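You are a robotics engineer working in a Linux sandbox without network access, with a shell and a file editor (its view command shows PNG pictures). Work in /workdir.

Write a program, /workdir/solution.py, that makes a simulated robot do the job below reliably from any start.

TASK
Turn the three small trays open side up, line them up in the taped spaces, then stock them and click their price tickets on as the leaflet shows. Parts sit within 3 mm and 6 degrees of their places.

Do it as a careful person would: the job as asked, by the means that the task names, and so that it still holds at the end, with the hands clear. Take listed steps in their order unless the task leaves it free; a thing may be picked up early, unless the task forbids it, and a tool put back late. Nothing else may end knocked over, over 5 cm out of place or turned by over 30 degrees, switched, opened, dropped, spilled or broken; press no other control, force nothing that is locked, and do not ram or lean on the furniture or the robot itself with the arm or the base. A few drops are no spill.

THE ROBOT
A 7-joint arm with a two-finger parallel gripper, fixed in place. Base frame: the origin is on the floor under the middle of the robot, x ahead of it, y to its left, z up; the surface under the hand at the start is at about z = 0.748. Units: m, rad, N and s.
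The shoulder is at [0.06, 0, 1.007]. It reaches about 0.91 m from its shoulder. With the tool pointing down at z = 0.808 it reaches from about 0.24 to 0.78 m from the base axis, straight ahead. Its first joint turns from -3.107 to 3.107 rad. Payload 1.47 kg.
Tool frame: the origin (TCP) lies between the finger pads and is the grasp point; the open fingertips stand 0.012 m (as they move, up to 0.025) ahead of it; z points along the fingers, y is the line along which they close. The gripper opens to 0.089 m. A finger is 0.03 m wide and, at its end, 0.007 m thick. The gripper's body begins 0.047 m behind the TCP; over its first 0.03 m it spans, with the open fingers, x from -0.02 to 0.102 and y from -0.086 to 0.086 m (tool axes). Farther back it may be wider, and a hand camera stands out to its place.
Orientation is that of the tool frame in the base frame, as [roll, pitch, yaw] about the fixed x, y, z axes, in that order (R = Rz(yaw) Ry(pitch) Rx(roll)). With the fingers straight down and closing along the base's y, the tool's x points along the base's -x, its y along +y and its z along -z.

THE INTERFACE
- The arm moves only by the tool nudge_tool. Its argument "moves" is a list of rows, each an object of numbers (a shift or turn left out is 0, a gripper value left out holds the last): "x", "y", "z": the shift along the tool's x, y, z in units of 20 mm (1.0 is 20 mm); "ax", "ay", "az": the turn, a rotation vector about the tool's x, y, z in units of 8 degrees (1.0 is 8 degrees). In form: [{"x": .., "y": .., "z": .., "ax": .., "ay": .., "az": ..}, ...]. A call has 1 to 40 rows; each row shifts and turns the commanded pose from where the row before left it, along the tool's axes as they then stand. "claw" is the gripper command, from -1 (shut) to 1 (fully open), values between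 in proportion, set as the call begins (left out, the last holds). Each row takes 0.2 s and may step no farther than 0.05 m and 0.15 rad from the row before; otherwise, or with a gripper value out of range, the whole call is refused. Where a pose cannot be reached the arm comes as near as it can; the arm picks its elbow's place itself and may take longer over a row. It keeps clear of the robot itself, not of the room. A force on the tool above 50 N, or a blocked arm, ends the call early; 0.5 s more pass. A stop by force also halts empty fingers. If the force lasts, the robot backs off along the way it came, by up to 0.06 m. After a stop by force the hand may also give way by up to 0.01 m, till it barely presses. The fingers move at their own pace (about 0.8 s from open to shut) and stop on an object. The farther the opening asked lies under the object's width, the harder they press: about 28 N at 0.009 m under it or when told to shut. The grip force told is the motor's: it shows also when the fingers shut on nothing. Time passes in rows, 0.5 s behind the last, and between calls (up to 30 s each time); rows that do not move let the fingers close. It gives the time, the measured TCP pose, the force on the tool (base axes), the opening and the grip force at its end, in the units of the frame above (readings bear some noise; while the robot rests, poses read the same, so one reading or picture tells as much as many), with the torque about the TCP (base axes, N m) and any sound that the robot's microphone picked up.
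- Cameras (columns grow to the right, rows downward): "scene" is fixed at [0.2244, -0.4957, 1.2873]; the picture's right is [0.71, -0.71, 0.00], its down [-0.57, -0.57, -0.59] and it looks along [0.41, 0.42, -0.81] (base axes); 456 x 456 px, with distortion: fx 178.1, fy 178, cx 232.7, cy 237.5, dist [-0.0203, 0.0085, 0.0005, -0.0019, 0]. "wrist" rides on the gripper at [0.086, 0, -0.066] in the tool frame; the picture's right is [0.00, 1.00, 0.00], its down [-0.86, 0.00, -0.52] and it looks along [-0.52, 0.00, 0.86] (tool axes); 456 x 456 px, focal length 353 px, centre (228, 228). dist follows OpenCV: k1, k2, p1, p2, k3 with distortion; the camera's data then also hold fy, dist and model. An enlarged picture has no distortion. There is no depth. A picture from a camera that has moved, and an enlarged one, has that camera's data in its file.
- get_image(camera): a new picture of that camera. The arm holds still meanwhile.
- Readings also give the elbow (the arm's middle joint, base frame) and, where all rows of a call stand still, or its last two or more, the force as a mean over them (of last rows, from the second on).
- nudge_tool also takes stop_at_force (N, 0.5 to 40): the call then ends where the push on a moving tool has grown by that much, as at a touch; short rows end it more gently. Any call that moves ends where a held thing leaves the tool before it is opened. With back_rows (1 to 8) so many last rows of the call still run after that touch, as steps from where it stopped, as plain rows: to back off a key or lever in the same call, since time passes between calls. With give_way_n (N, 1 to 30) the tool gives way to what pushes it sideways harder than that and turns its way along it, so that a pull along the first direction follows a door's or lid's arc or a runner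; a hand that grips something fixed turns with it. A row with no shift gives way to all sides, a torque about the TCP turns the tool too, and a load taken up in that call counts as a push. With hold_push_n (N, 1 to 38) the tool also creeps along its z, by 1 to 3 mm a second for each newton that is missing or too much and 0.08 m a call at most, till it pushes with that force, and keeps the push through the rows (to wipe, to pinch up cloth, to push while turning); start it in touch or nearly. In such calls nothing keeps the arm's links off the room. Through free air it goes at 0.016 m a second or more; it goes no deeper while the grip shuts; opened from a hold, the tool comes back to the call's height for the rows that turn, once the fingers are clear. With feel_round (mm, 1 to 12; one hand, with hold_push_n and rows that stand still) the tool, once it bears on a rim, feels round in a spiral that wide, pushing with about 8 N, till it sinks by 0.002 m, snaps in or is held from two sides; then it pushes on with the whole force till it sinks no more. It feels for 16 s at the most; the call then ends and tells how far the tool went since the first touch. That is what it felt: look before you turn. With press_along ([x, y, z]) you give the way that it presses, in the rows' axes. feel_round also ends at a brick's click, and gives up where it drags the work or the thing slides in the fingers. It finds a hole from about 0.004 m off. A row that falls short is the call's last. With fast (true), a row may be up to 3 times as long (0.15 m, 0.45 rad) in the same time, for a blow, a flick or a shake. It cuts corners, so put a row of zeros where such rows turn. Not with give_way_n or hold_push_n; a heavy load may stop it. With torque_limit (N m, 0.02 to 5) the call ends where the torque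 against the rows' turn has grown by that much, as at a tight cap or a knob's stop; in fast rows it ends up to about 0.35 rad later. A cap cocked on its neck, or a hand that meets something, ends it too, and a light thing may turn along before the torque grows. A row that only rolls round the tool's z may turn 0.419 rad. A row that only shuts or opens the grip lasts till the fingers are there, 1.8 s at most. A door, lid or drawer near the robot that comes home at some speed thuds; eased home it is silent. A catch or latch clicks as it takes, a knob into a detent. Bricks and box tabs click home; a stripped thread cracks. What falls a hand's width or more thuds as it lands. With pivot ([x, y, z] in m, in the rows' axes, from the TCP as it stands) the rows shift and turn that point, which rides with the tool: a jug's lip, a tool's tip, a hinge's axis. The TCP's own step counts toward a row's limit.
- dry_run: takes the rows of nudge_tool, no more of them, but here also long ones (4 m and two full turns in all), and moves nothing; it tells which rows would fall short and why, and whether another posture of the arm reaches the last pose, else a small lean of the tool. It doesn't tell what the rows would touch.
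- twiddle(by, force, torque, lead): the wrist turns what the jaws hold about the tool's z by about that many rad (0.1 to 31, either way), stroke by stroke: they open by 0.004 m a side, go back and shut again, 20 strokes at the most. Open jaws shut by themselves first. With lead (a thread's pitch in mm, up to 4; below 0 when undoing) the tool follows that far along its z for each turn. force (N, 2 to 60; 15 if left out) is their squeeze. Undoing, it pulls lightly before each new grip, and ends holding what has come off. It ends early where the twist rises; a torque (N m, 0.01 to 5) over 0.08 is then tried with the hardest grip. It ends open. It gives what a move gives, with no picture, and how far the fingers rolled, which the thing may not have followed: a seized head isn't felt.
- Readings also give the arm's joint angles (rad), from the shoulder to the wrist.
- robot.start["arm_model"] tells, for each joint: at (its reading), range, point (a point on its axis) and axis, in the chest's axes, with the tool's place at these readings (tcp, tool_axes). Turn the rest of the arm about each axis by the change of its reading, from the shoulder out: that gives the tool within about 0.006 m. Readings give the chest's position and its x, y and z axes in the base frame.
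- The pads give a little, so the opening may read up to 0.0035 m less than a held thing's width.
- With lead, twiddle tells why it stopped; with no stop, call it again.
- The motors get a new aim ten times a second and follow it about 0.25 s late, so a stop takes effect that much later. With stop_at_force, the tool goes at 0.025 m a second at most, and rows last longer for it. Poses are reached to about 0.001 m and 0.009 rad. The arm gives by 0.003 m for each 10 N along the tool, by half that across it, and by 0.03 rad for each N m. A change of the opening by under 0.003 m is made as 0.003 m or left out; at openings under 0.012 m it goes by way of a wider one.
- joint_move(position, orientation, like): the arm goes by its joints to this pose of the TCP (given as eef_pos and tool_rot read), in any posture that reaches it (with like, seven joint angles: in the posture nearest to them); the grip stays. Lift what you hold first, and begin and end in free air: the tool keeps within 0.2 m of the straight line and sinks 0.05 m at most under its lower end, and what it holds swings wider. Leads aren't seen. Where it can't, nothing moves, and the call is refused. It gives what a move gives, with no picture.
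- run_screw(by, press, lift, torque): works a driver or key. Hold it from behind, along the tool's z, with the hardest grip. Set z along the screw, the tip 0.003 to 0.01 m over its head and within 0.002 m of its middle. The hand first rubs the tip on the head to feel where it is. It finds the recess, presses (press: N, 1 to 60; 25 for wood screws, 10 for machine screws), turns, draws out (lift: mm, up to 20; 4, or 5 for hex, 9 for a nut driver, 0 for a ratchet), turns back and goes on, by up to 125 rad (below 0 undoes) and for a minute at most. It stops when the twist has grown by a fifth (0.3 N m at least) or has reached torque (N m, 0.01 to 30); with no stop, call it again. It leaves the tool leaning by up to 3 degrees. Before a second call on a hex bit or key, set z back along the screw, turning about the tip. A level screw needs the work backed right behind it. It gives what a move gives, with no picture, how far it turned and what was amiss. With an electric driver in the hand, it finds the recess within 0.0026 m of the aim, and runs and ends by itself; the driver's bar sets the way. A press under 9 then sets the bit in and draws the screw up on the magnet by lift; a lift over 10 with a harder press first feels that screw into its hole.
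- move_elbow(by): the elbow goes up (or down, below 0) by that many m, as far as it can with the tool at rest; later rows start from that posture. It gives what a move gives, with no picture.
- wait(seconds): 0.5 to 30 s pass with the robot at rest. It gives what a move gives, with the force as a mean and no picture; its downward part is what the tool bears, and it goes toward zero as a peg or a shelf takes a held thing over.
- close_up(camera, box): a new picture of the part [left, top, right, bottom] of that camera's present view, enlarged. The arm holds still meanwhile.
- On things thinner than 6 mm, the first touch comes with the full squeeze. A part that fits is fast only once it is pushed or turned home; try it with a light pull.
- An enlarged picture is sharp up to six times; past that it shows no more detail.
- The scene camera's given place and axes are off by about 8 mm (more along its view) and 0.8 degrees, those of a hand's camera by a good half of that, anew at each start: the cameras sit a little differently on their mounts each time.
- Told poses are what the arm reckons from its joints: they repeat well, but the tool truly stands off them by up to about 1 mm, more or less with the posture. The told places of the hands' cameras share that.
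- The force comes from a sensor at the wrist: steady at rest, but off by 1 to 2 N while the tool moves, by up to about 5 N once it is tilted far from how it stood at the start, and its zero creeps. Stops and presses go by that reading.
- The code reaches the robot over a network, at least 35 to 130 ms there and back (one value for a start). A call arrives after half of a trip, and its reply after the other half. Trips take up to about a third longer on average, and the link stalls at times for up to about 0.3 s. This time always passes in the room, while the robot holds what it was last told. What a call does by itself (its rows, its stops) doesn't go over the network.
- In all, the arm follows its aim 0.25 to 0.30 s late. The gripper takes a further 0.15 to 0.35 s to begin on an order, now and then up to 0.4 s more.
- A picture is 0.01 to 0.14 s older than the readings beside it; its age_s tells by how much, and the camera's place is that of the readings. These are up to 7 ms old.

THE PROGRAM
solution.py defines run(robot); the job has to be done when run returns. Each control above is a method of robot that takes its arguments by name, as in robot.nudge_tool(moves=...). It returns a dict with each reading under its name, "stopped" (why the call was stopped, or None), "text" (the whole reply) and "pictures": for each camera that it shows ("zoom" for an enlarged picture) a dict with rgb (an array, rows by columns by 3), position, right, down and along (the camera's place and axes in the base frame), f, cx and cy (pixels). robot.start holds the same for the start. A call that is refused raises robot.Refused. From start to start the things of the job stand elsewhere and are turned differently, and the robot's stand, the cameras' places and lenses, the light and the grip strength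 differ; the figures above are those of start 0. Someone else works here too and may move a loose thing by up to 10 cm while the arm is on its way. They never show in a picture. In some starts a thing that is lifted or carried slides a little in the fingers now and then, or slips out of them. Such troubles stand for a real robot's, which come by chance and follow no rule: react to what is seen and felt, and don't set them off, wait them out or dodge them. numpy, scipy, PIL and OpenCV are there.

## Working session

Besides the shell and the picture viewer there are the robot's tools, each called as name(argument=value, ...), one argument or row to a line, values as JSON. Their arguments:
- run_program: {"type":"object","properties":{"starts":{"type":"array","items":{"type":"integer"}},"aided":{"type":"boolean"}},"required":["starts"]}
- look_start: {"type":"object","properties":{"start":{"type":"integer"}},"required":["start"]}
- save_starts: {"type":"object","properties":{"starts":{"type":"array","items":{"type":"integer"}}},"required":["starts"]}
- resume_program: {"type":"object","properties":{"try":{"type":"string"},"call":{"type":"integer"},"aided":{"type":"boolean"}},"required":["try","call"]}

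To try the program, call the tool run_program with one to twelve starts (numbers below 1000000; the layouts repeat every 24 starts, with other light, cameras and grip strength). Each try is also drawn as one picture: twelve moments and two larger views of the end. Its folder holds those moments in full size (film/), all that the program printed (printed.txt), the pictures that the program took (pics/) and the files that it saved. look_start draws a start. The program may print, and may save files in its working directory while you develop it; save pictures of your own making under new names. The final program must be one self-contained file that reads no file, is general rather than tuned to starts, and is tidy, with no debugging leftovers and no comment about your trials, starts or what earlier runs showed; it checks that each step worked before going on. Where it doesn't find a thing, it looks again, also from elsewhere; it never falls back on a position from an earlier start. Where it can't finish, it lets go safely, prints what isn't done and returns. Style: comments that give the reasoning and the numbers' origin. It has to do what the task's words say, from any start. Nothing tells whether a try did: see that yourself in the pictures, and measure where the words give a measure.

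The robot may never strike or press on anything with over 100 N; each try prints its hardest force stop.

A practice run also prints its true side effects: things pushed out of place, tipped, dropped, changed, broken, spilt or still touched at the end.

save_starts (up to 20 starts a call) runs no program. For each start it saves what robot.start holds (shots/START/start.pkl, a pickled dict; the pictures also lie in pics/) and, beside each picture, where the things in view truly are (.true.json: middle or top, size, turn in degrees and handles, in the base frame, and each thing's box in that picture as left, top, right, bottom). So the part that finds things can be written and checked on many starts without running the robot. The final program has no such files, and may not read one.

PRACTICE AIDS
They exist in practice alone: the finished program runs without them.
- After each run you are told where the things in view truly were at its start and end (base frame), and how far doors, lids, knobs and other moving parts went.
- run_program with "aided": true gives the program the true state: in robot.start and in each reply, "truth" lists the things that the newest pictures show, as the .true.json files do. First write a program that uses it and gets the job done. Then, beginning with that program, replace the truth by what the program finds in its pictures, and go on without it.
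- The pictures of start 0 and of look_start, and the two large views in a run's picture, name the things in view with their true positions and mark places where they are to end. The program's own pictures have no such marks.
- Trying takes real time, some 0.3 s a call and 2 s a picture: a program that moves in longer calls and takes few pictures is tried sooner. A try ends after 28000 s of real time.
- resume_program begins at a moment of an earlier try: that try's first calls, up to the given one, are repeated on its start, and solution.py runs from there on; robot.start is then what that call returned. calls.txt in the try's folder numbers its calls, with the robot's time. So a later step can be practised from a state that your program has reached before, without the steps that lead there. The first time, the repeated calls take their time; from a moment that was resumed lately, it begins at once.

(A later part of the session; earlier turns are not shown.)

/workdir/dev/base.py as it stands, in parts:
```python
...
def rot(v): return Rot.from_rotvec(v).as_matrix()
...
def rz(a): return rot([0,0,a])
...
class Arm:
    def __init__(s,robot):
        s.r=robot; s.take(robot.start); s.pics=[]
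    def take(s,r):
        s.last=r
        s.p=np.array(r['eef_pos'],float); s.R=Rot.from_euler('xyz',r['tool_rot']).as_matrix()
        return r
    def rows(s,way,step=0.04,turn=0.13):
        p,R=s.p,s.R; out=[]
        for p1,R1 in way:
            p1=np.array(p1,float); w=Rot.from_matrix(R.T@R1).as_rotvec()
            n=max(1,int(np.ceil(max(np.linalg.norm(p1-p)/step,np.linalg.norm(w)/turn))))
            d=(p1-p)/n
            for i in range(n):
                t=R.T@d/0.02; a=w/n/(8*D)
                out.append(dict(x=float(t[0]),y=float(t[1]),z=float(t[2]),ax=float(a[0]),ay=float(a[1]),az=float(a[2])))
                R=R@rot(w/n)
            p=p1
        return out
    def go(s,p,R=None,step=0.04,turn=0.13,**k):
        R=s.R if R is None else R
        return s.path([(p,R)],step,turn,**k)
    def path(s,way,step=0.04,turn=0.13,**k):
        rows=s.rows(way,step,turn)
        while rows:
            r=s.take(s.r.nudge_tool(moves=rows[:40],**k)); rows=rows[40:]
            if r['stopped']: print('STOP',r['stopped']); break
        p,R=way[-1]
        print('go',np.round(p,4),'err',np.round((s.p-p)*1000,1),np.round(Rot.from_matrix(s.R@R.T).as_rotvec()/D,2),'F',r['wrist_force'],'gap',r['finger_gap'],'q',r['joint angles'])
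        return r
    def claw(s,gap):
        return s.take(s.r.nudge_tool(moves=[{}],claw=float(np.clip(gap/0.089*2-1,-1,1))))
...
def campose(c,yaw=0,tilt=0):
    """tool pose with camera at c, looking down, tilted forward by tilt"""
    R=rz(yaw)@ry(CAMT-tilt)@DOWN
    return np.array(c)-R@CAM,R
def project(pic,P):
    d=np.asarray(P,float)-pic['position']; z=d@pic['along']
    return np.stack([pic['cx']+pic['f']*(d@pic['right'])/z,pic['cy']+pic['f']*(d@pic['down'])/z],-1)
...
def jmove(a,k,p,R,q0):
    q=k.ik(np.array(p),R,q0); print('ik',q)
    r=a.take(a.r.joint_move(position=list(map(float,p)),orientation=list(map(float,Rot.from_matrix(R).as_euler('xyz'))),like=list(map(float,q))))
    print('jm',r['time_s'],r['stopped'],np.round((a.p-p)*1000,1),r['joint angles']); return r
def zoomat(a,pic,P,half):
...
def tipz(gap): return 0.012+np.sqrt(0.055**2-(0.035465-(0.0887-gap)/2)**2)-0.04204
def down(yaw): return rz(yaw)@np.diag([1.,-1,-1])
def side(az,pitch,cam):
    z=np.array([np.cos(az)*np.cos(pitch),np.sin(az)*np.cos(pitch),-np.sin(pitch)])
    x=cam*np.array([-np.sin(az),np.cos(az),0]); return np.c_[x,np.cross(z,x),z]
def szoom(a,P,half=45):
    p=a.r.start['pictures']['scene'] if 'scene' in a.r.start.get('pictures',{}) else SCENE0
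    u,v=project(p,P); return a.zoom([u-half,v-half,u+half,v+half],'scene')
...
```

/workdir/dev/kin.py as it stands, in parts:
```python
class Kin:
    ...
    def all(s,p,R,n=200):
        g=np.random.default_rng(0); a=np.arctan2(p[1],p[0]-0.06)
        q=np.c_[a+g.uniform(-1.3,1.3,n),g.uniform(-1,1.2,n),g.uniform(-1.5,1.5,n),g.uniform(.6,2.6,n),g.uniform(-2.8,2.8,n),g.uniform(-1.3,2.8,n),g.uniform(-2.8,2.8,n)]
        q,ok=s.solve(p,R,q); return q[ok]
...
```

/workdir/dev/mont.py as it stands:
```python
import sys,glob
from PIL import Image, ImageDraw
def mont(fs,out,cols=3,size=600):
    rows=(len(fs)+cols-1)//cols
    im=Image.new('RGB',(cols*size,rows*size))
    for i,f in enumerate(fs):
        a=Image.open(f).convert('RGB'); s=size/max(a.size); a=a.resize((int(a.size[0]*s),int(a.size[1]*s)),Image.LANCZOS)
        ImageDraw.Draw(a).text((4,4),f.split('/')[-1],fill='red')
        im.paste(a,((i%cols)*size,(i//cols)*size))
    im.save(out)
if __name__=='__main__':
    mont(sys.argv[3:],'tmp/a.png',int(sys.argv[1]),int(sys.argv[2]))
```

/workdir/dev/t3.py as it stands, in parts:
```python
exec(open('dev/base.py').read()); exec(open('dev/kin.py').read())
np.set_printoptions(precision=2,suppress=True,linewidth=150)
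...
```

View /workdir/tmp/a.png

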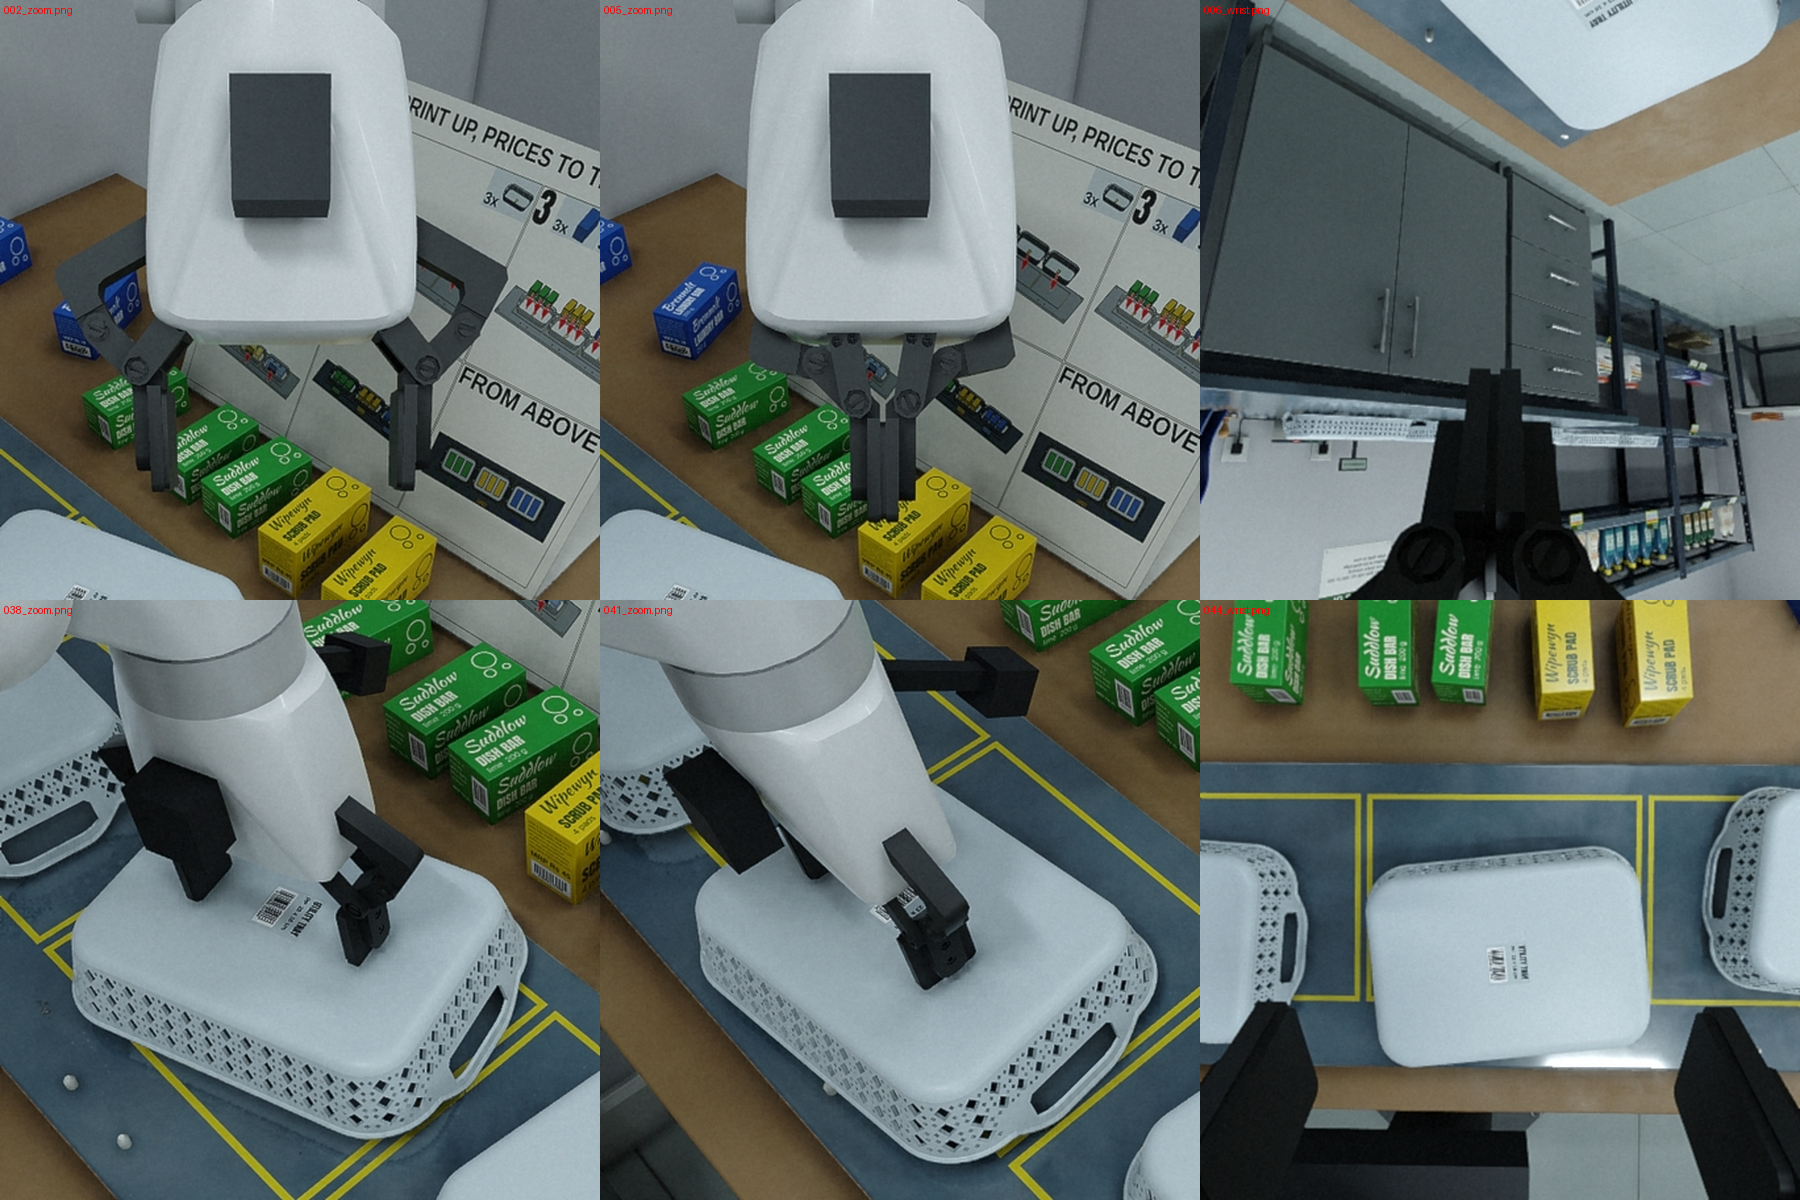

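```bash
cd /workdir; python3 - <<'EOF'
s=open('dev/base.py').read()
s=s.replace("s.r=robot; s.take(robot.start); s.pics=[]","s.r=robot; s.take(robot.start); s.cp,s.cR=s.p,s.R")
s=s.replace("p,R=s.p,s.R; out=[]","p,R=s.cp,s.cR; out=[]")
s=s.replace("R=s.R if R is None else R","R=s.cR if R is None else R")
s=s.replace("        p,R=way[-1]\n","        p,R=way[-1]; s.cp,s.cR=np.array(p,float),R\n        if r['stopped'] or 'hold_push_n' in k or np.linalg.norm(s.p-s.cp)>0.004: s.cp=s.p\n")
s=s.replace("print('jm',","a.cp,a.cR=np.array(p,float),R; print('jm',")
s=s.replace("print('STOP',r['stopped'])","print('STOP',r['stopped'][:70])")
s=s.replace("'gap',r['finger_gap'],'q',r['joint angles'])","'M',r['moment'],'gap',r['finger_gap'],r.get('sound',''))")
s+='''
CAL0=np.array([2.2639,-1.7457,1.8864,-4.6807,-14.9319,-6.6381])/1000
def fix(p,x=CAL0):
    q=dict(p); C=np.c_[p['right'],p['down'],p['along']]
    q['position']=p['position']+C@x[:3]; C=C@rot(x[3:6]); q['right'],q['down'],q['along']=C.T
    return q
from scipy.ndimage import map_coordinates, gaussian_filter1d
from scipy.spatial import ConvexHull
from scipy.optimize import least_squares
def rrect(a,b,r,z,n=8):
    t=np.linspace(0,np.pi/2,n); P=[]
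    for k,(sx,sy) in enumerate([(1,1),(-1,1),(-1,-1),(1,-1)]):
        P.append(np.c_[sx*(a-r)+r*np.cos(t+k*np.pi/2),sy*(b-r)+r*np.sin(t+k*np.pi/2),np.full(n,z)])
    return np.vstack(P)
def tmodel(up):
    a1,b1,r1,z1,a0,b0,r0,z0,f=0.0821,0.1124,0.0378,0.015,0.0717,0.1014,0.0275,0.0603,0.0117
    P=[rrect(a1,b1,r1,z1+0.001),rrect(a1,b1,r1,z1+0.003)]
    for t in np.linspace(0,np.pi/2,4):
        k=f*(1-np.cos(t)); P.append(rrect(a0-k,b0-k,r0-k,z0-f+f*np.sin(t)))
    P=np.vstack(P)
    if up: P[:,2]=z0-P[:,2]
    return P
def world(P,pose): return P@rz(pose[2]).T+[pose[0],pose[1],0.755]
def samples(pic,W):
    uv=project(pic,W); h=ConvexHull(uv).vertices; out=[]
    for i,j in zip(h,np.roll(h,-1)):
        l=np.linalg.norm(uv[j]-uv[i]); n=int(l/4+0.6)
        for t in (np.arange(n)+.5)/max(n,1):
            e=(uv[j]-uv[i])/l; out.append((i,j,t,e[1],-e[0]))
    o=np.array(out); return o[:,0].astype(int),o[:,1].astype(int),o[:,2],o[:,3:]
def fittray(pics,v,up=False):
    loc=tmodel(up); v=np.array(v,float)
    for rng in [25,18,12,8,5,4,3,3]:
        obs=[]
        for pic in pics:
            g=pic['rgb'].min(2).astype(float); W=world(loc,v)
            i,j,t,n=samples(pic,W); uv=project(pic,W); u=uv[i]*(1-t[:,None])+uv[j]*t[:,None]
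            s=np.arange(-rng,rng+.1,.25); Q=u[:,None]+s[None,:,None]*n[:,None]-0.5
            pr=gaussian_filter1d(map_coordinates(g,[Q[...,1],Q[...,0]],order=1,mode='nearest'),2,axis=1,order=1)*-4
            b=pr.argmax(1); ok=(pr.max(1)>15)&(u>3).all(1)&(u<453).all(1)
            obs.append((pic,i[ok],j[ok],t[ok],n[ok],(u+n*s[b][:,None])[ok]))
        def f(v):
            o=[]
            for pic,i,j,t,n,m in obs:
                uv=project(pic,world(loc,v)); o.append(((uv[i]*(1-t[:,None])+uv[j]*t[:,None]-m)*n).sum(1))
            return np.concatenate(o)
        s=least_squares(f,v,loss='cauchy',f_scale=rng/4,x_scale=0.01); v=s.x
    print('tray',v[:2],v[2]/D,np.median(abs(s.fun))); return v
'''
open('dev/base.py','w').write(s)
EOF
cat > dev/e1.py <<'EOF'
def run(robot):
    a=Arm(robot); k=Kin(robot.start) if 'arm_model' in robot.start else None
    print(robot.start.keys())
    np.set_printoptions(precision=4,suppress=True,linewidth=150)
    v=fittray([fix(a.pic())],[0.345,-0.105,4*D])
    n=np.array([np.cos(v[2]),np.sin(v[2]),0]); Z=np.array([0,0,1.]); c=np.array([v[0],v[1],0.755])
    def hand(tip,pitch,gap):
        R=side(v[2]+np.pi,pitch,1); up=R[:,1]*np.sign(R[2,1])
        return tip+up*gap/2-R[:,2]*tipz(gap),R
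    P=42*D; G=0.0887
    tip=c+n*(0.082+0.006)+Z*(0.007*np.cos(P)+0.002)
    p,R=hand(tip,P,G)
    if k: jmove(a,k,p+Z*0.12,R,None)
    else: a.take(robot.joint_move(position=list(p+Z*0.12),orientation=list(Rot.from_matrix(R).as_euler('xyz')),like=[0.2,0.7,-0.5,1.9,0.3,1.6,1.3])); a.cp,a.cR=p+Z*0.12,R
    a.go(p+Z*0.01,R); a.go(p,R,step=0.005)
    tip=tip-n*0.015
    a.go(*hand(tip,P,G),step=0.003); szoom(a,c,40); a.pic()
    piv=c-n*0.082
    def rim(phi):
        # hooked rim's place when the tray is levered up by phi about its other rim
        if phi<14*D: return c+n*(-0.022+0.104*np.cos(phi)-0.014*np.sin(phi))+Z*(0.104*np.sin(phi)+0.014*np.cos(phi))
        return piv+n*0.164*np.cos(phi)+Z*0.164*np.sin(phi)
    def at(phi,pitch,gap,lift=0):
        z=side(v[2]+np.pi,pitch,1)[:,2]
        return hand(rim(phi)+Z*lift+z*0.014,pitch,gap)
    a.path([at(f*D,P,G) for f in (5,10,15,20)],step=0.008); szoom(a,c,40); a.pic()
    a.path([at(f*D,P-(f-20)*0.4*D,G) for f in (30,40,50)],step=0.012); szoom(a,c+Z*0.05,40); a.pic()
    for gap,f in ((0.06,52),(0.035,55),(0.02,58)):
        a.go(*at(f*D,30*D,gap),claw=gap/0.089*2-1,step=0.004); szoom(a,c+Z*0.05,40)
    a.go(*at(62*D,30*D,0.004,0.03),claw=-1,step=0.005); szoom(a,c+Z*0.05,40); a.pic()
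EOF
cat dev/base.py dev/kin.py dev/e1.py > solution.py
```

```text
(no output)
```

resume_program(
  try="008_start0",
  call=36,
)

```text
start 0: the program ran to its end; ended at 65 s after 22 calls; force stops 0; side effects: none; picture: runs/009_start0/film.png
truly, at the start (base frame, m): 
truly, at the end (base frame, m): 
dict_keys(['stopped', 'text', 'time_s', 'eef_pos', 'tool_rot', 'wrist_force', 'moment', 'finger_gap', 'finger_force', 'joint angles', 'elbow', "joints allow a turn about the tool's z of", 'chest position', 'chest axes', 'pictures', 'arm_model'])
tray [ 0.3533 -0.109 ] 5.888400756736875 0.2613783092483285
ik [-0.109   0.4062 -0.043   1.7127 -0.1808  1.8385  1.3397]
jm 48.7 None [ 0.2 -0.2 -0.5] [-0.133, 0.41, -0.016, 1.709, -0.185, 1.841, 1.347]
go [ 0.4202 -0.1021  0.8132] err [ 0.  -0.1 -0.2] [ 0.09  0.23 -0.06] F [-0.5, 0.4, -1.1] M [-0.04, 0.07, 0.06] gap 0.0887 
go [ 0.4202 -0.1021  0.8032] err [-0.3 -0.2  0.3] [ 0.1   0.12 -0.06] F [-0.6, 0.6, -1.1] M [-0.05, 0.07, 0.07] gap 0.0887 
go [ 0.4053 -0.1037  0.8032] err [-0.7 -0.   0.7] [ 0.11  0.   -0.11] F [-0.4, 0.6, -1.2] M [-0.04, 0.06, 0.06] gap 0.0887 
go [ 0.394  -0.1048  0.8427] err [-0.2 -0.2  0.2] [ 0.16  0.12 -0.11] F [-0.5, 0.5, -1.8] M [-0.04, 0.11, 0.06] gap 0.0887 
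go [ 0.3528 -0.1091  0.918 ] err [-0.8 -0.   0.4] [ 0.02 -0.21  0.  ] F [-0.8, 0.7, -1.6] M [-0.05, 0.16, 0.09] gap 0.0887 
go [ 0.3631 -0.108   0.9136] err [-0.2  0.3  0.2] [ 0.01 -0.09  0.  ] F [-0.7, 0.6, -1.6] M [-0.04, 0.15, 0.09] gap 0.0595 
go [ 0.3654 -0.1078  0.9096] err [-0.5 -0.2  0.5] [ 0.01 -0.09  0.  ] F [-0.9, 0.8, -1.3] M [-0.05, 0.1, 0.1] gap 0.0348 
go [ 0.3626 -0.1081  0.9082] err [0.3 0.2 0.3] [ 0.01 -0.09  0.  ] F [-0.9, 0.7, -1.2] M [-0.04, 0.1, 0.1] gap 0.0195 
go [ 0.3564 -0.1087  0.9368] err [0.2 0.6 0.5] [ 0.02 -0.21  0.  ] F [-0.8, 1.0, -1.1] M [-0.06, 0.09, 0.13] gap 0.0
```

```bash
cd /workdir; d=$(ls -d runs/* | tail -1); echo $d; python3 dev/mont.py 4 456 $(ls $d/pics/*.png | tail -n 12)
```

```text
runs/009_start0
```

View /workdir/tmp/a.png

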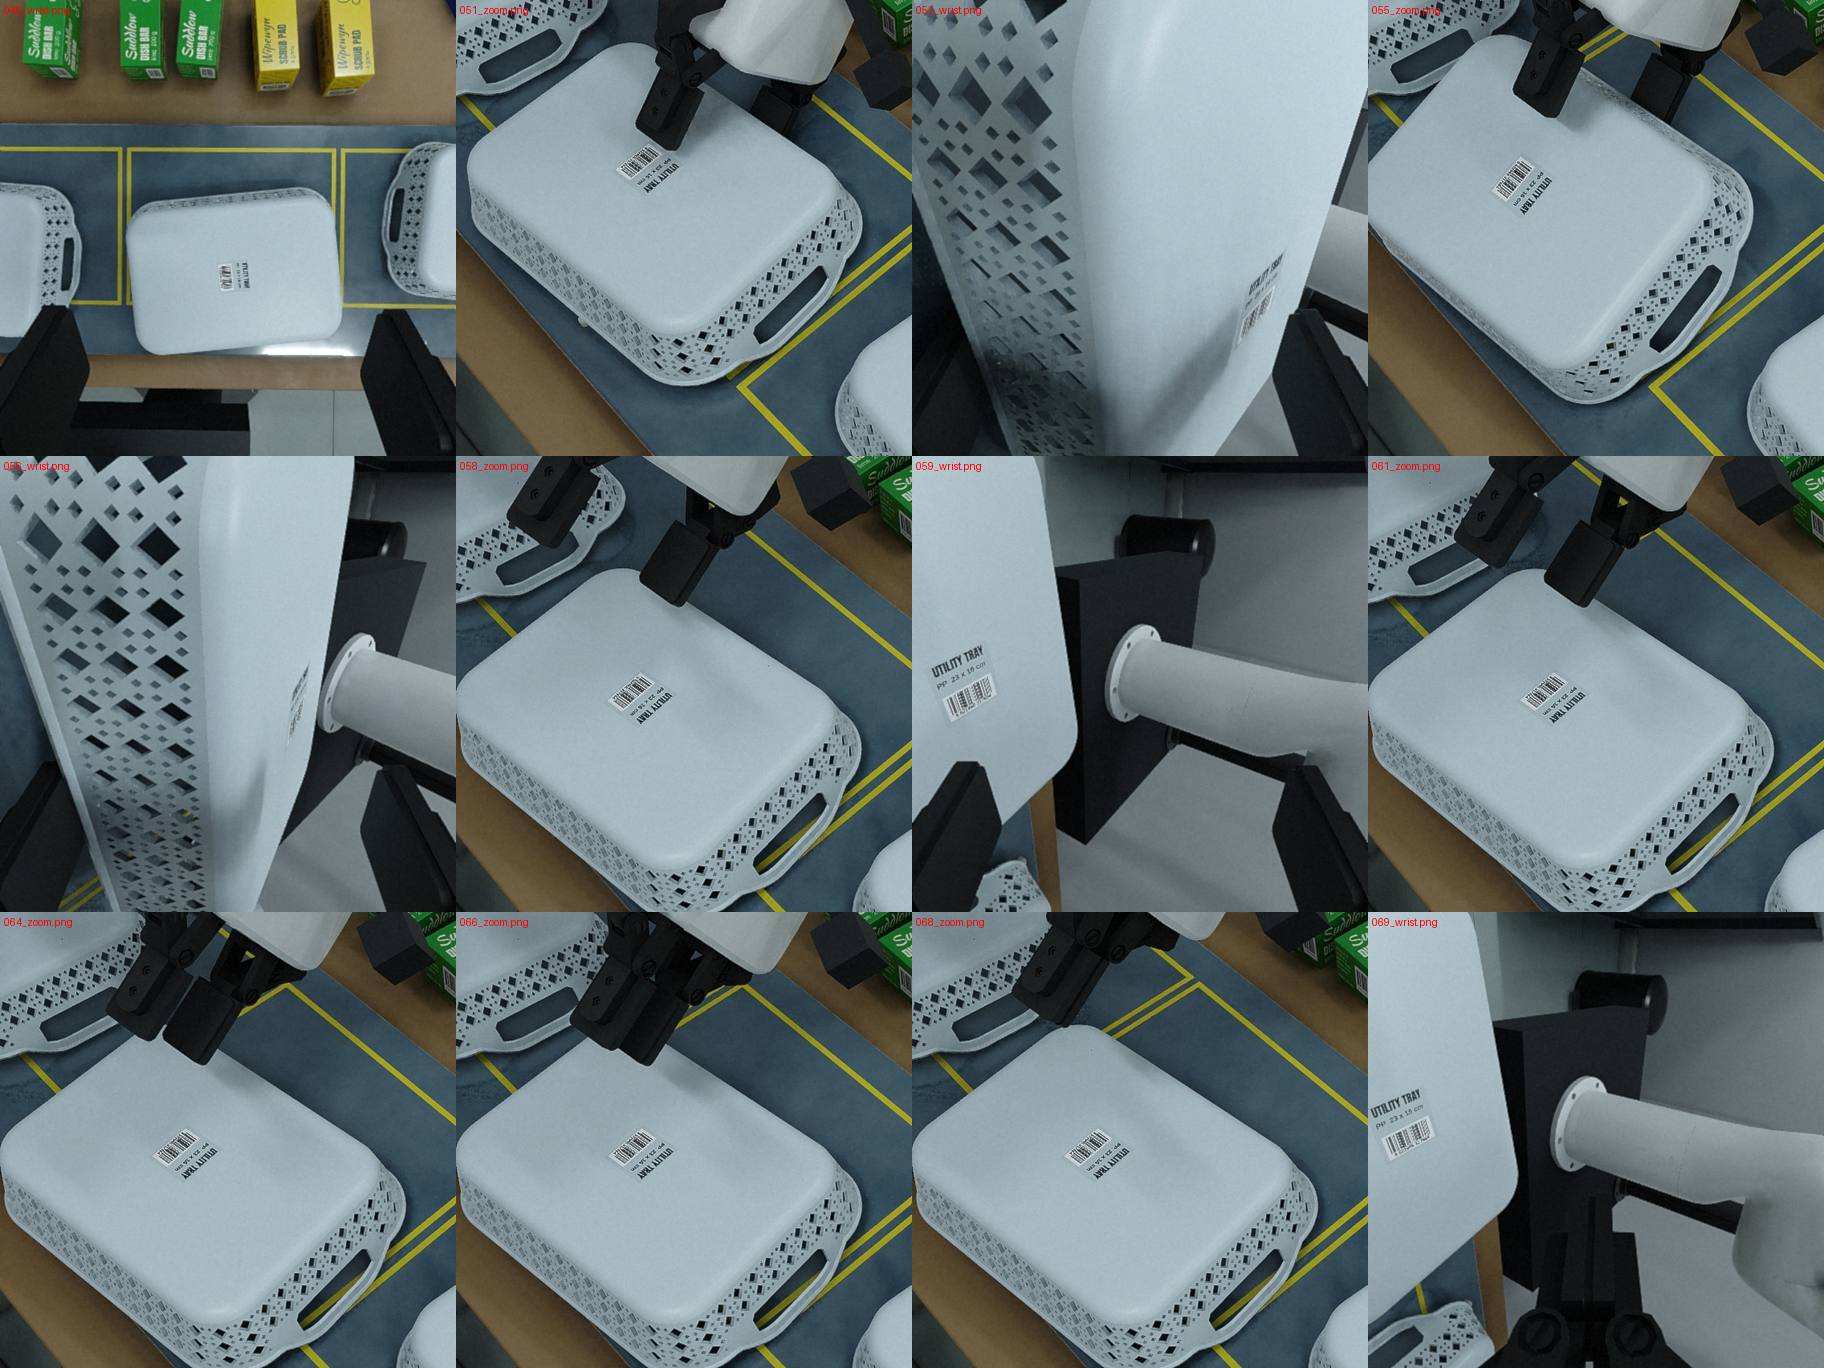

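```bash
cd /workdir; cat > dev/e1.py <<'EOF'
def run(robot):
    a=Arm(robot); k=Kin(robot.start)
    np.set_printoptions(precision=4,suppress=True,linewidth=150)
    v=np.array([0.3533,-0.109,5.9*D]); Z=np.array([0,0,1.])
    jmove(a,k,np.array([v[0],v[1],0.84]),down(v[2]),None)
    a.go([v[0],v[1],0.829],step=0.005)
    a.go([v[0],v[1],0.8285],step=0.005,hold_push_n=8)
    a.go([0.370,-0.105,a.p[2]],down(-1*D),step=0.003,hold_push_n=8)
    a.go(a.p+[0,0,0.1]); jmove(a,k,*campose([0.40,-0.105,1.15],np.pi),None)
    v=fittray([fix(a.pic())],[0.37,-0.105,0*D])
    n=np.array([np.cos(v[2]),np.sin(v[2]),0]); c=np.array([v[0],v[1],0.755])
    def hand(tip,pitch,gap):
        R=side(v[2]+np.pi,pitch,1); up=R[:,1]*np.sign(R[2,1])
        return tip+up*gap/2-R[:,2]*tipz(gap),R
    P=47*D; G=0.0887
    tip=c+n*(0.082+0.004)+Z*(0.007*np.cos(P)+0.0015)
    p,R=hand(tip,P,G)
    jmove(a,k,p+Z*0.10,R,None)
    a.go(p+Z*0.01,R); a.go(p,R,step=0.005); a.pic()
    tip=tip-n*0.013
    a.go(*hand(tip,P,G),step=0.003); a.pic()
    piv=c-n*0.0836
    def rim(phi):
        if phi<14*D: return c+n*(-0.022+0.104*np.cos(phi)-0.014*np.sin(phi))+Z*(0.104*np.sin(phi)+0.014*np.cos(phi))
        return piv+n*0.164*np.cos(phi)+Z*0.164*np.sin(phi)
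    def at(phi,pitch,gap,depth,lift=0):
        z=side(v[2]+np.pi,pitch*D,1)[:,2]
        return hand(rim(phi*D)+Z*lift+z*0.011-n*depth,pitch*D,gap)
    for f,pt,dp in ((5,43,0.002),(10,38,0.004),(15,33,0.008),(22,30,0.016),(30,30,0.022),(40,30,0.025),(50,30,0.025)):
        a.go(*at(f,pt,G,dp),step=0.006); a.pic()
    szoom(a,c+Z*0.05,45)
EOF
cat dev/base.py dev/kin.py dev/e1.py > solution.py
```

```text
(no output)
```

resume_program(
  try="008_start0",
  call=36,
)

```text
start 0: the program ran to its end; ended at 77 s after 28 calls; force stops 0; side effects: row tray is still touched; picture: runs/010_start0/film.png
truly, at the start (base frame, m): 
truly, at the end (base frame, m): 
ik [-0.3634 -0.3149  0.0078  2.7674  0.0039  0.689  -0.462 ]
jm 47.1 None [ 0.   0.4 -0.3] [-0.353, -0.314, -0.003, 2.768, -0.002, 0.689, -0.457]
go [ 0.3533 -0.109   0.829 ] err [-0.2  0.3 -0.2] [0.09 0.01 0.  ] F [0.3, -0.3, 0.1] M [0.05, 0.05, 0.0] gap 0.0887 
go [ 0.3533 -0.109   0.8285] err [ 0.1 -0.1 -0.6] [-0.01 -0.12  0.  ] F [-2.3, 0.4, 7.1] M [0.1, 0.1, 0.0] gap 0.0892 
go [ 0.37   -0.105   0.8279] err [ 0.2 -0.7  0. ] [ 0.03 -0.   -0.09] F [-1.7, -1.4, 6.7] M [-0.03, 0.04, 0.0] gap 0.0887 
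go [ 0.3702 -0.1057  0.9279] err [-0.6  1.5 -4.2] [ 0.03 -0.12 -0.09] F [-0.2, 0.0, -0.1] M [0.03, -0.02, -0.01] gap 0.0887 
ik [-1.0451 -0.4832  0.258   2.2916 -2.5396 -0.9961  2.0981]
jm 57.3 None [-0.5  0.  -0.2] [-1.052, -0.485, 0.264, 2.292, -2.539, -0.997, 2.101]
tray [ 0.3686 -0.1057] -0.10511386270329304 0.2617970067364833
ik [-0.196   0.4066  0.0049  1.7459 -0.132   1.7294  1.4117]
jm 61.8 None [-0.1  1.  -0.3] [-0.216, 0.405, 0.031, 1.749, -0.14, 1.728, 1.419]
go [ 0.4304 -0.1058  0.8103] err [-0.1  0.1 -0.2] [0.   0.12 0.09] F [-0.6, 0.4, -1.2] M [-0.04, 0.06, 0.04] gap 0.0887 
go [ 0.4304 -0.1058  0.8003] err [-0.1  0.1 -0.4] [0.   0.01 0.21] F [-0.6, 0.4, -0.9] M [-0.03, 0.03, 0.05] gap 0.0887 
go [ 0.4174 -0.1057  0.8003] err [ 0.  -0.2 -0.1] [-0.   -0.11  0.21] F [-0.2, 0.6, -1.3] M [-0.03, 0.1, 0.05] gap 0.0887 
go [ 0.4175 -0.1057  0.8111] err [0.3 0.1 0.1] [-0.   -0.21  0.09] F [-0.4, 0.4, -1.2] M [-0.03, 0.07, 0.05] gap 0.0887 
go [ 0.4161 -0.1057  0.8224] err [ 0.1  0.1 -0.1] [0.   0.12 0.09] F [-0.8, 0.7, -1.5] M [-0.03, 0.08, 0.08] gap 0.0887 
go [ 0.4121 -0.1057  0.8352] err [ 0.6 -0.3 -0.1] [-0.   -0.19  0.09] F [-0.5, 0.8, -1.8] M [-0.05, 0.12, 0.1] gap 0.0887 
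go [ 0.3998 -0.1057  0.8553] err [-0.1 -0.1 -0.5] [-0.   -0.09  0.09] F [-0.5, 1.1, -1.8] M [-0.06, 0.16, 0.14] gap 0.0887 
go [ 0.3838 -0.1057  0.8759] err [ 0.4  0.1 -0.2] [-0.   -0.09  0.09] F [-0.5, 0.6, -1.7] M [-0.03, 0.15, 0.07] gap 0.0887 
go [ 0.3644 -0.1056  0.8993] err [ 0.2 -0.2 -0.3] [-0.   -0.09  0.09] F [-0.7, 0.7, -1.9] M [-0.04, 0.16, 0.09] gap 0.0887 
go [ 0.3441 -0.1056  0.9195] err [ 0.2  0.  -0. ] [-0.   -0.09  0.09] F [-0.5, 0.8, -1.4] M [-0.03, 0.14, 0.09] gap 0.0887
```

```bash
cd /workdir; d=$(ls -d runs/* | tail -1); echo $d; python3 dev/mont.py 4 400 $(ls $d/pics/*.png | tail -n 11)
```

```text
runs/010_start0
```

View /workdir/tmp/a.png

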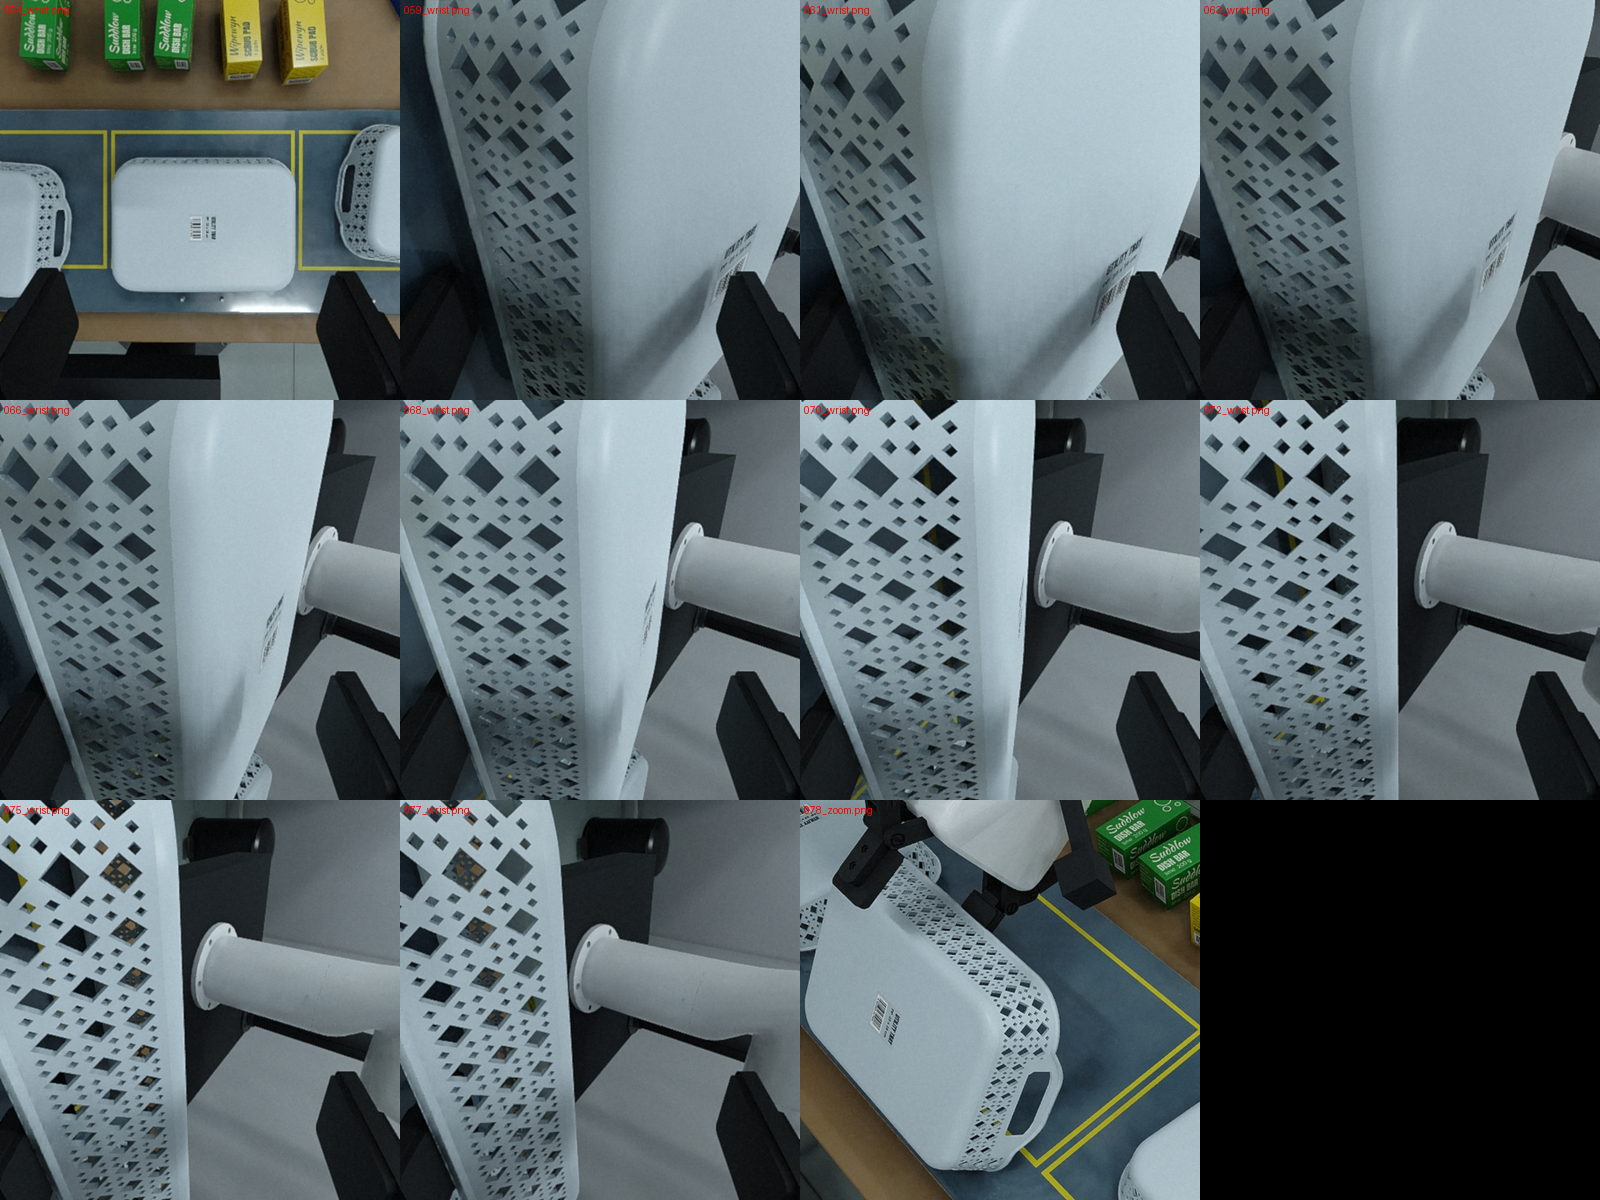

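```bash
cd /workdir; tail -3 runs/010_start0/calls.txt; cat > dev/e1.py <<'EOF'
def run(robot):
    a=Arm(robot); k=Kin(robot.start)
    np.set_printoptions(precision=4,suppress=True,linewidth=150)
    Z=np.array([0,0,1.]); n=np.array([1.,0,0]); G=0.0887
    def hand(rim,pitch,gap,depth=0.022):
        R=side(np.pi,pitch*D,1); up=R[:,1]*np.sign(R[2,1])
        return rim+up*gap/2-R[:,2]*(tipz(gap)-depth),R
    rim=a.p-hand(np.zeros(3),30,G)[0]; print(rim)
    c=np.array([0.37,-0.105,0.82])
    for gap in (0.062,0.036):
        a.go(*hand(rim,30,gap),claw=gap/0.089*2-1,step=0.005)
    szoom(a,c,45)
    rim[2]=0.755+0.157
    a.go(*hand(rim,30,0.018),claw=0.018/0.089*2-1,step=0.006); szoom(a,c,45); a.pic()
    rim[2]=0.755+0.178
    a.go(*hand(rim,30,0.004),claw=-1,step=0.005); szoom(a,c,45); a.pic()
    goal=np.array([0.399-0.080,-0.1055,0.755+0.047])
    a.path([hand(rim+Z*0.01,50,0.004),hand(goal+Z*0.10,102,0.004)],step=0.015,turn=0.09); szoom(a,c,55); a.pic()
    a.go(*hand(goal+Z*0.008,102,0.004),step=0.015); szoom(a,c,55)
    r=a.go(*hand(goal-Z*0.004,102,0.004),step=0.002,stop_at_force=3); print(r['text']); szoom(a,c,55)
    a.claw(0.016); a.go(a.cp-a.cR[:,2]*0.06); szoom(a,c,55)
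    a.go(a.cp+Z*0.05,claw=1)
    jmove(a,k,*campose([0.40,-0.105,1.10],np.pi),None); fittray([fix(a.pic())],[0.399,-0.105,0],True)
EOF
cat dev/base.py dev/kin.py dev/e1.py > solution.py
```

```text
62 76.8 s nudge_tool
63 76.9 s get_image
64 77.0 s close_up
```

resume_program(
  try="010_start0",
  call=62,
)

```text
start 0: the program ran to its end; ended at 99 s after 22 calls; force stops 0; side effects: row tray is still touched; picture: runs/011_start0/film.png
truly, at the start (base frame, m): 
truly, at the end (base frame, m): 
[ 0.375  -0.1058  0.886 ]
go [ 0.3581 -0.1058  0.912 ] err [0.7 0.8 0.3] [ 0.    0.02 -0.01] F [-1.0, 0.8, -1.4] M [-0.06, 0.09, 0.12] gap 0.0615 
go [ 0.3679 -0.1058  0.9027] err [0.3 0.1 0.4] [ 0.    0.02 -0.01] F [-0.8, 0.8, -1.5] M [-0.03, 0.12, 0.09] gap 0.0355 
go [ 0.3731 -0.1058  0.9213] err [0.3 0.1 0.5] [-0.   -0.09 -0.01] F [-1.0, 0.9, -1.6] M [-0.05, 0.12, 0.12] gap 0.018 
go [ 0.3762 -0.1058  0.936 ] err [-0.   0.7  0.4] [ 0.   -0.09  0.1 ] F [-0.8, 0.7, -1.3] M [-0.04, 0.11, 0.09] gap 0.0 
go [ 0.3204 -0.1055  0.9049] err [ 0.1 -0.1  0.6] [ 0.    0.11 -0.07] F [0.5, -0.4, 0.5] M [0.05, 0.09, 0.0] gap 0.0 
go [ 0.3204 -0.1055  0.8129] err [0.1 0.  0.3] [ 0.    0.22 -0.07] F [0.4, -0.2, 0.3] M [0.01, 0.06, -0.01] gap 0.0 
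go [ 0.3204 -0.1055  0.8009] err [0.2 0.2 0. ] [ 0.    0.22 -0.07] F [0.4, -0.2, 0.7] M [0.03, 0.08, 0.0] gap 0.0 
time_s: 91.1
eef_pos: [0.3206, -0.1053, 0.8009]
tool_rot: [-2.936, 0.0, -1.572]
wrist_force: [0.4, -0.2, 0.7]
moment: [0.03, 0.08, 0.0]
finger_gap: 0.0
finger_force: 22.4
joint angles: [-0.218, -0.41, -0.264, 3.063, -0.04, 0.293, 1.14]
elbow: [-0.0122, 0.002, 1.296]
joints allow a turn about the tool's z of: [2.443, -5.061]
chest position: [0.0001, 0.0001, 1.007]
chest axes: [[1.0, 0.0, 0.0], [0.0, 1.0, 0.0], [0.0, 0.0, 1.0]]
go [ 0.308  -0.1055  0.8596] err [-0.4 -0.5  0.3] [-0.11 -0.01 -0.18] F [0.2, -0.5, 0.7] M [0.07, 0.06, -0.01] gap 0.016 
go [ 0.308  -0.1055  0.9096] err [-0.3  0.6  0. ] [-0.11  0.11 -0.18] F [0.3, -0.4, 0.2] M [0.07, 0.05, 0.0] gap 0.0887 
ik [-1.0816 -0.473   0.2795  2.4402 -2.4556 -0.876   1.9595]
jm 98.7 None [-0.3 -0.6 -1. ] [-1.1, -0.475, 0.29, 2.443, -2.445, -0.88, 1.944]
tray [ 0.4048 -0.1149] 8.915566194173044 1.012922311072971
```

```bash
cd /workdir; d=$(ls -d runs/* | tail -1); echo $d; python3 dev/mont.py 4 400 $(ls $d/pics/*.png | tail -n 12)
```

```text
runs/011_start0
```

View /workdir/tmp/a.png

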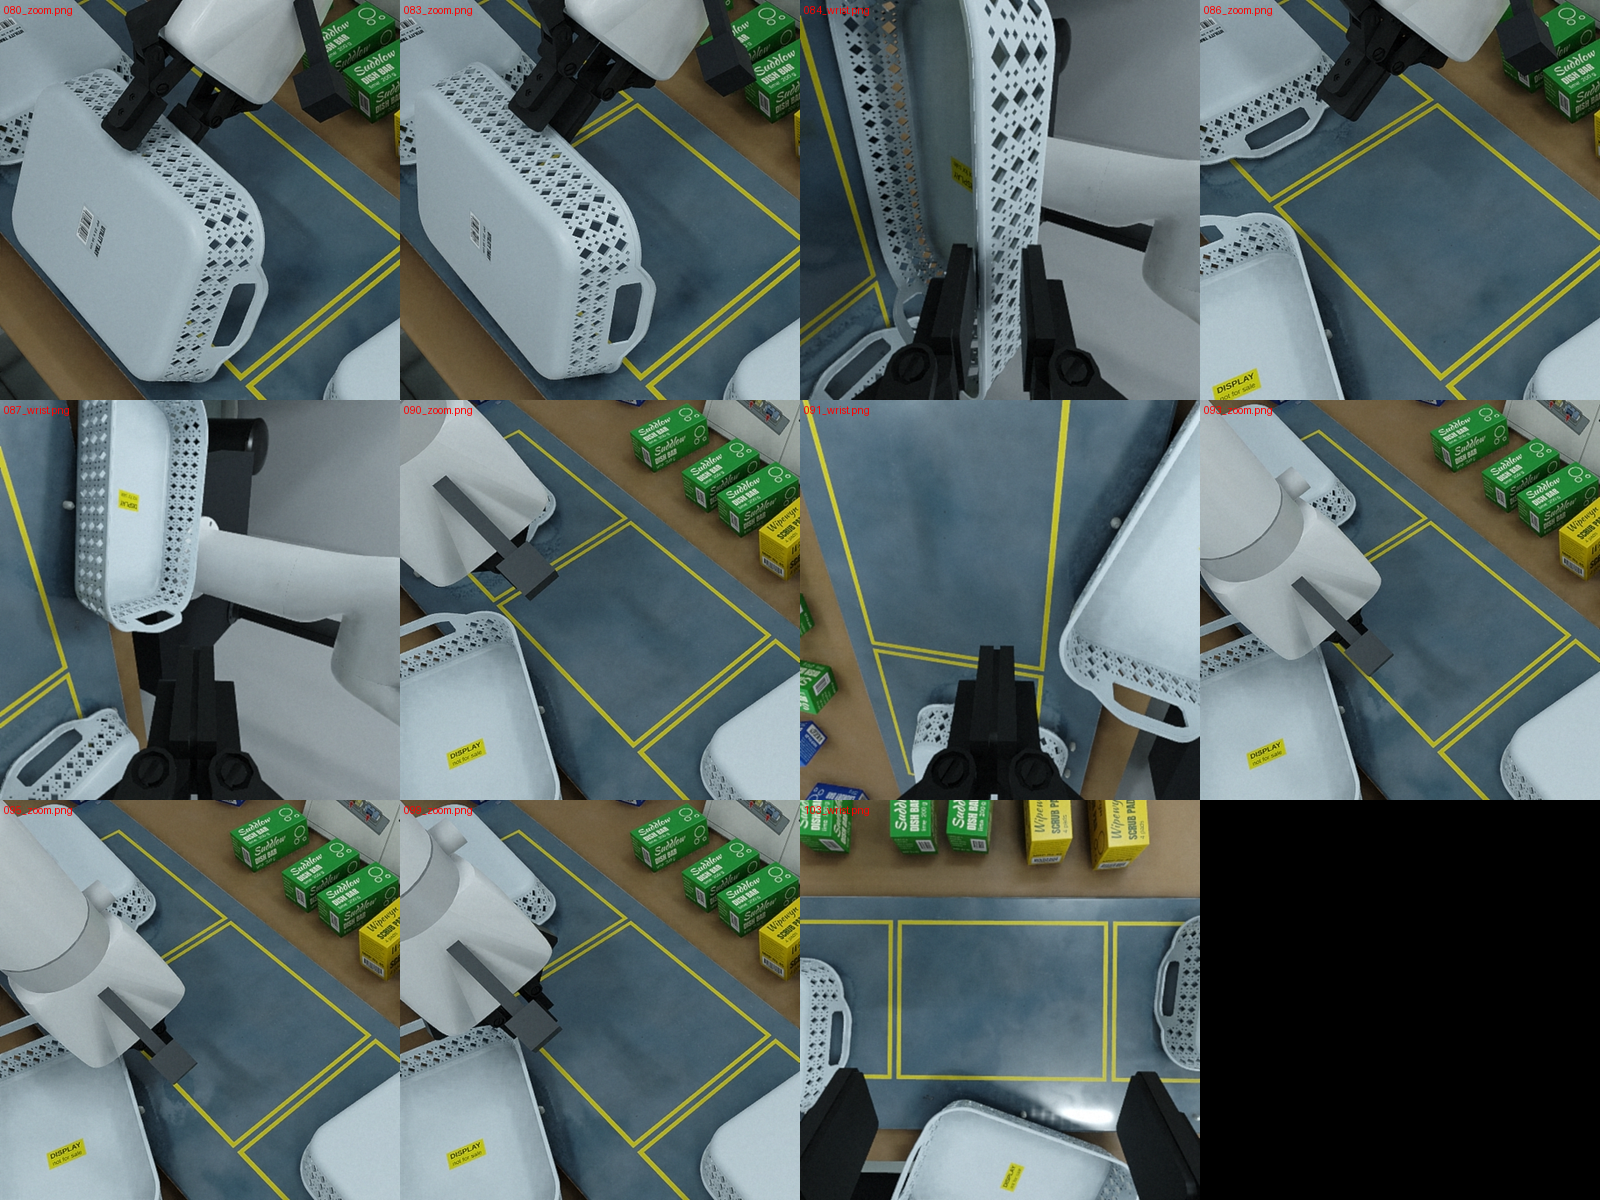

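```bash
cd /workdir; python3 - <<'EOF'
s=open('dev/e1.py').read()
a=s.index("    szoom(a,c,45)\n    rim[2]"); b=s.index("    goal=")
s=s[:a]+'''    a.pic()
    r=a.claw(0); print(r['text']); szoom(a,c,45); a.pic()
    for i in range(4):
        a.go(a.cp+Z*0.008,step=0.004); a.pic()
    szoom(a,c,45)
    rim=a.cp-hand(np.zeros(3),30,0.004)[0]
    if a.last['finger_gap']<0.0005: return
'''+s[b:]
open('dev/e1.py','w').write(s)
EOF
cat dev/base.py dev/kin.py dev/e1.py > solution.py
```

```text
(no output)
```

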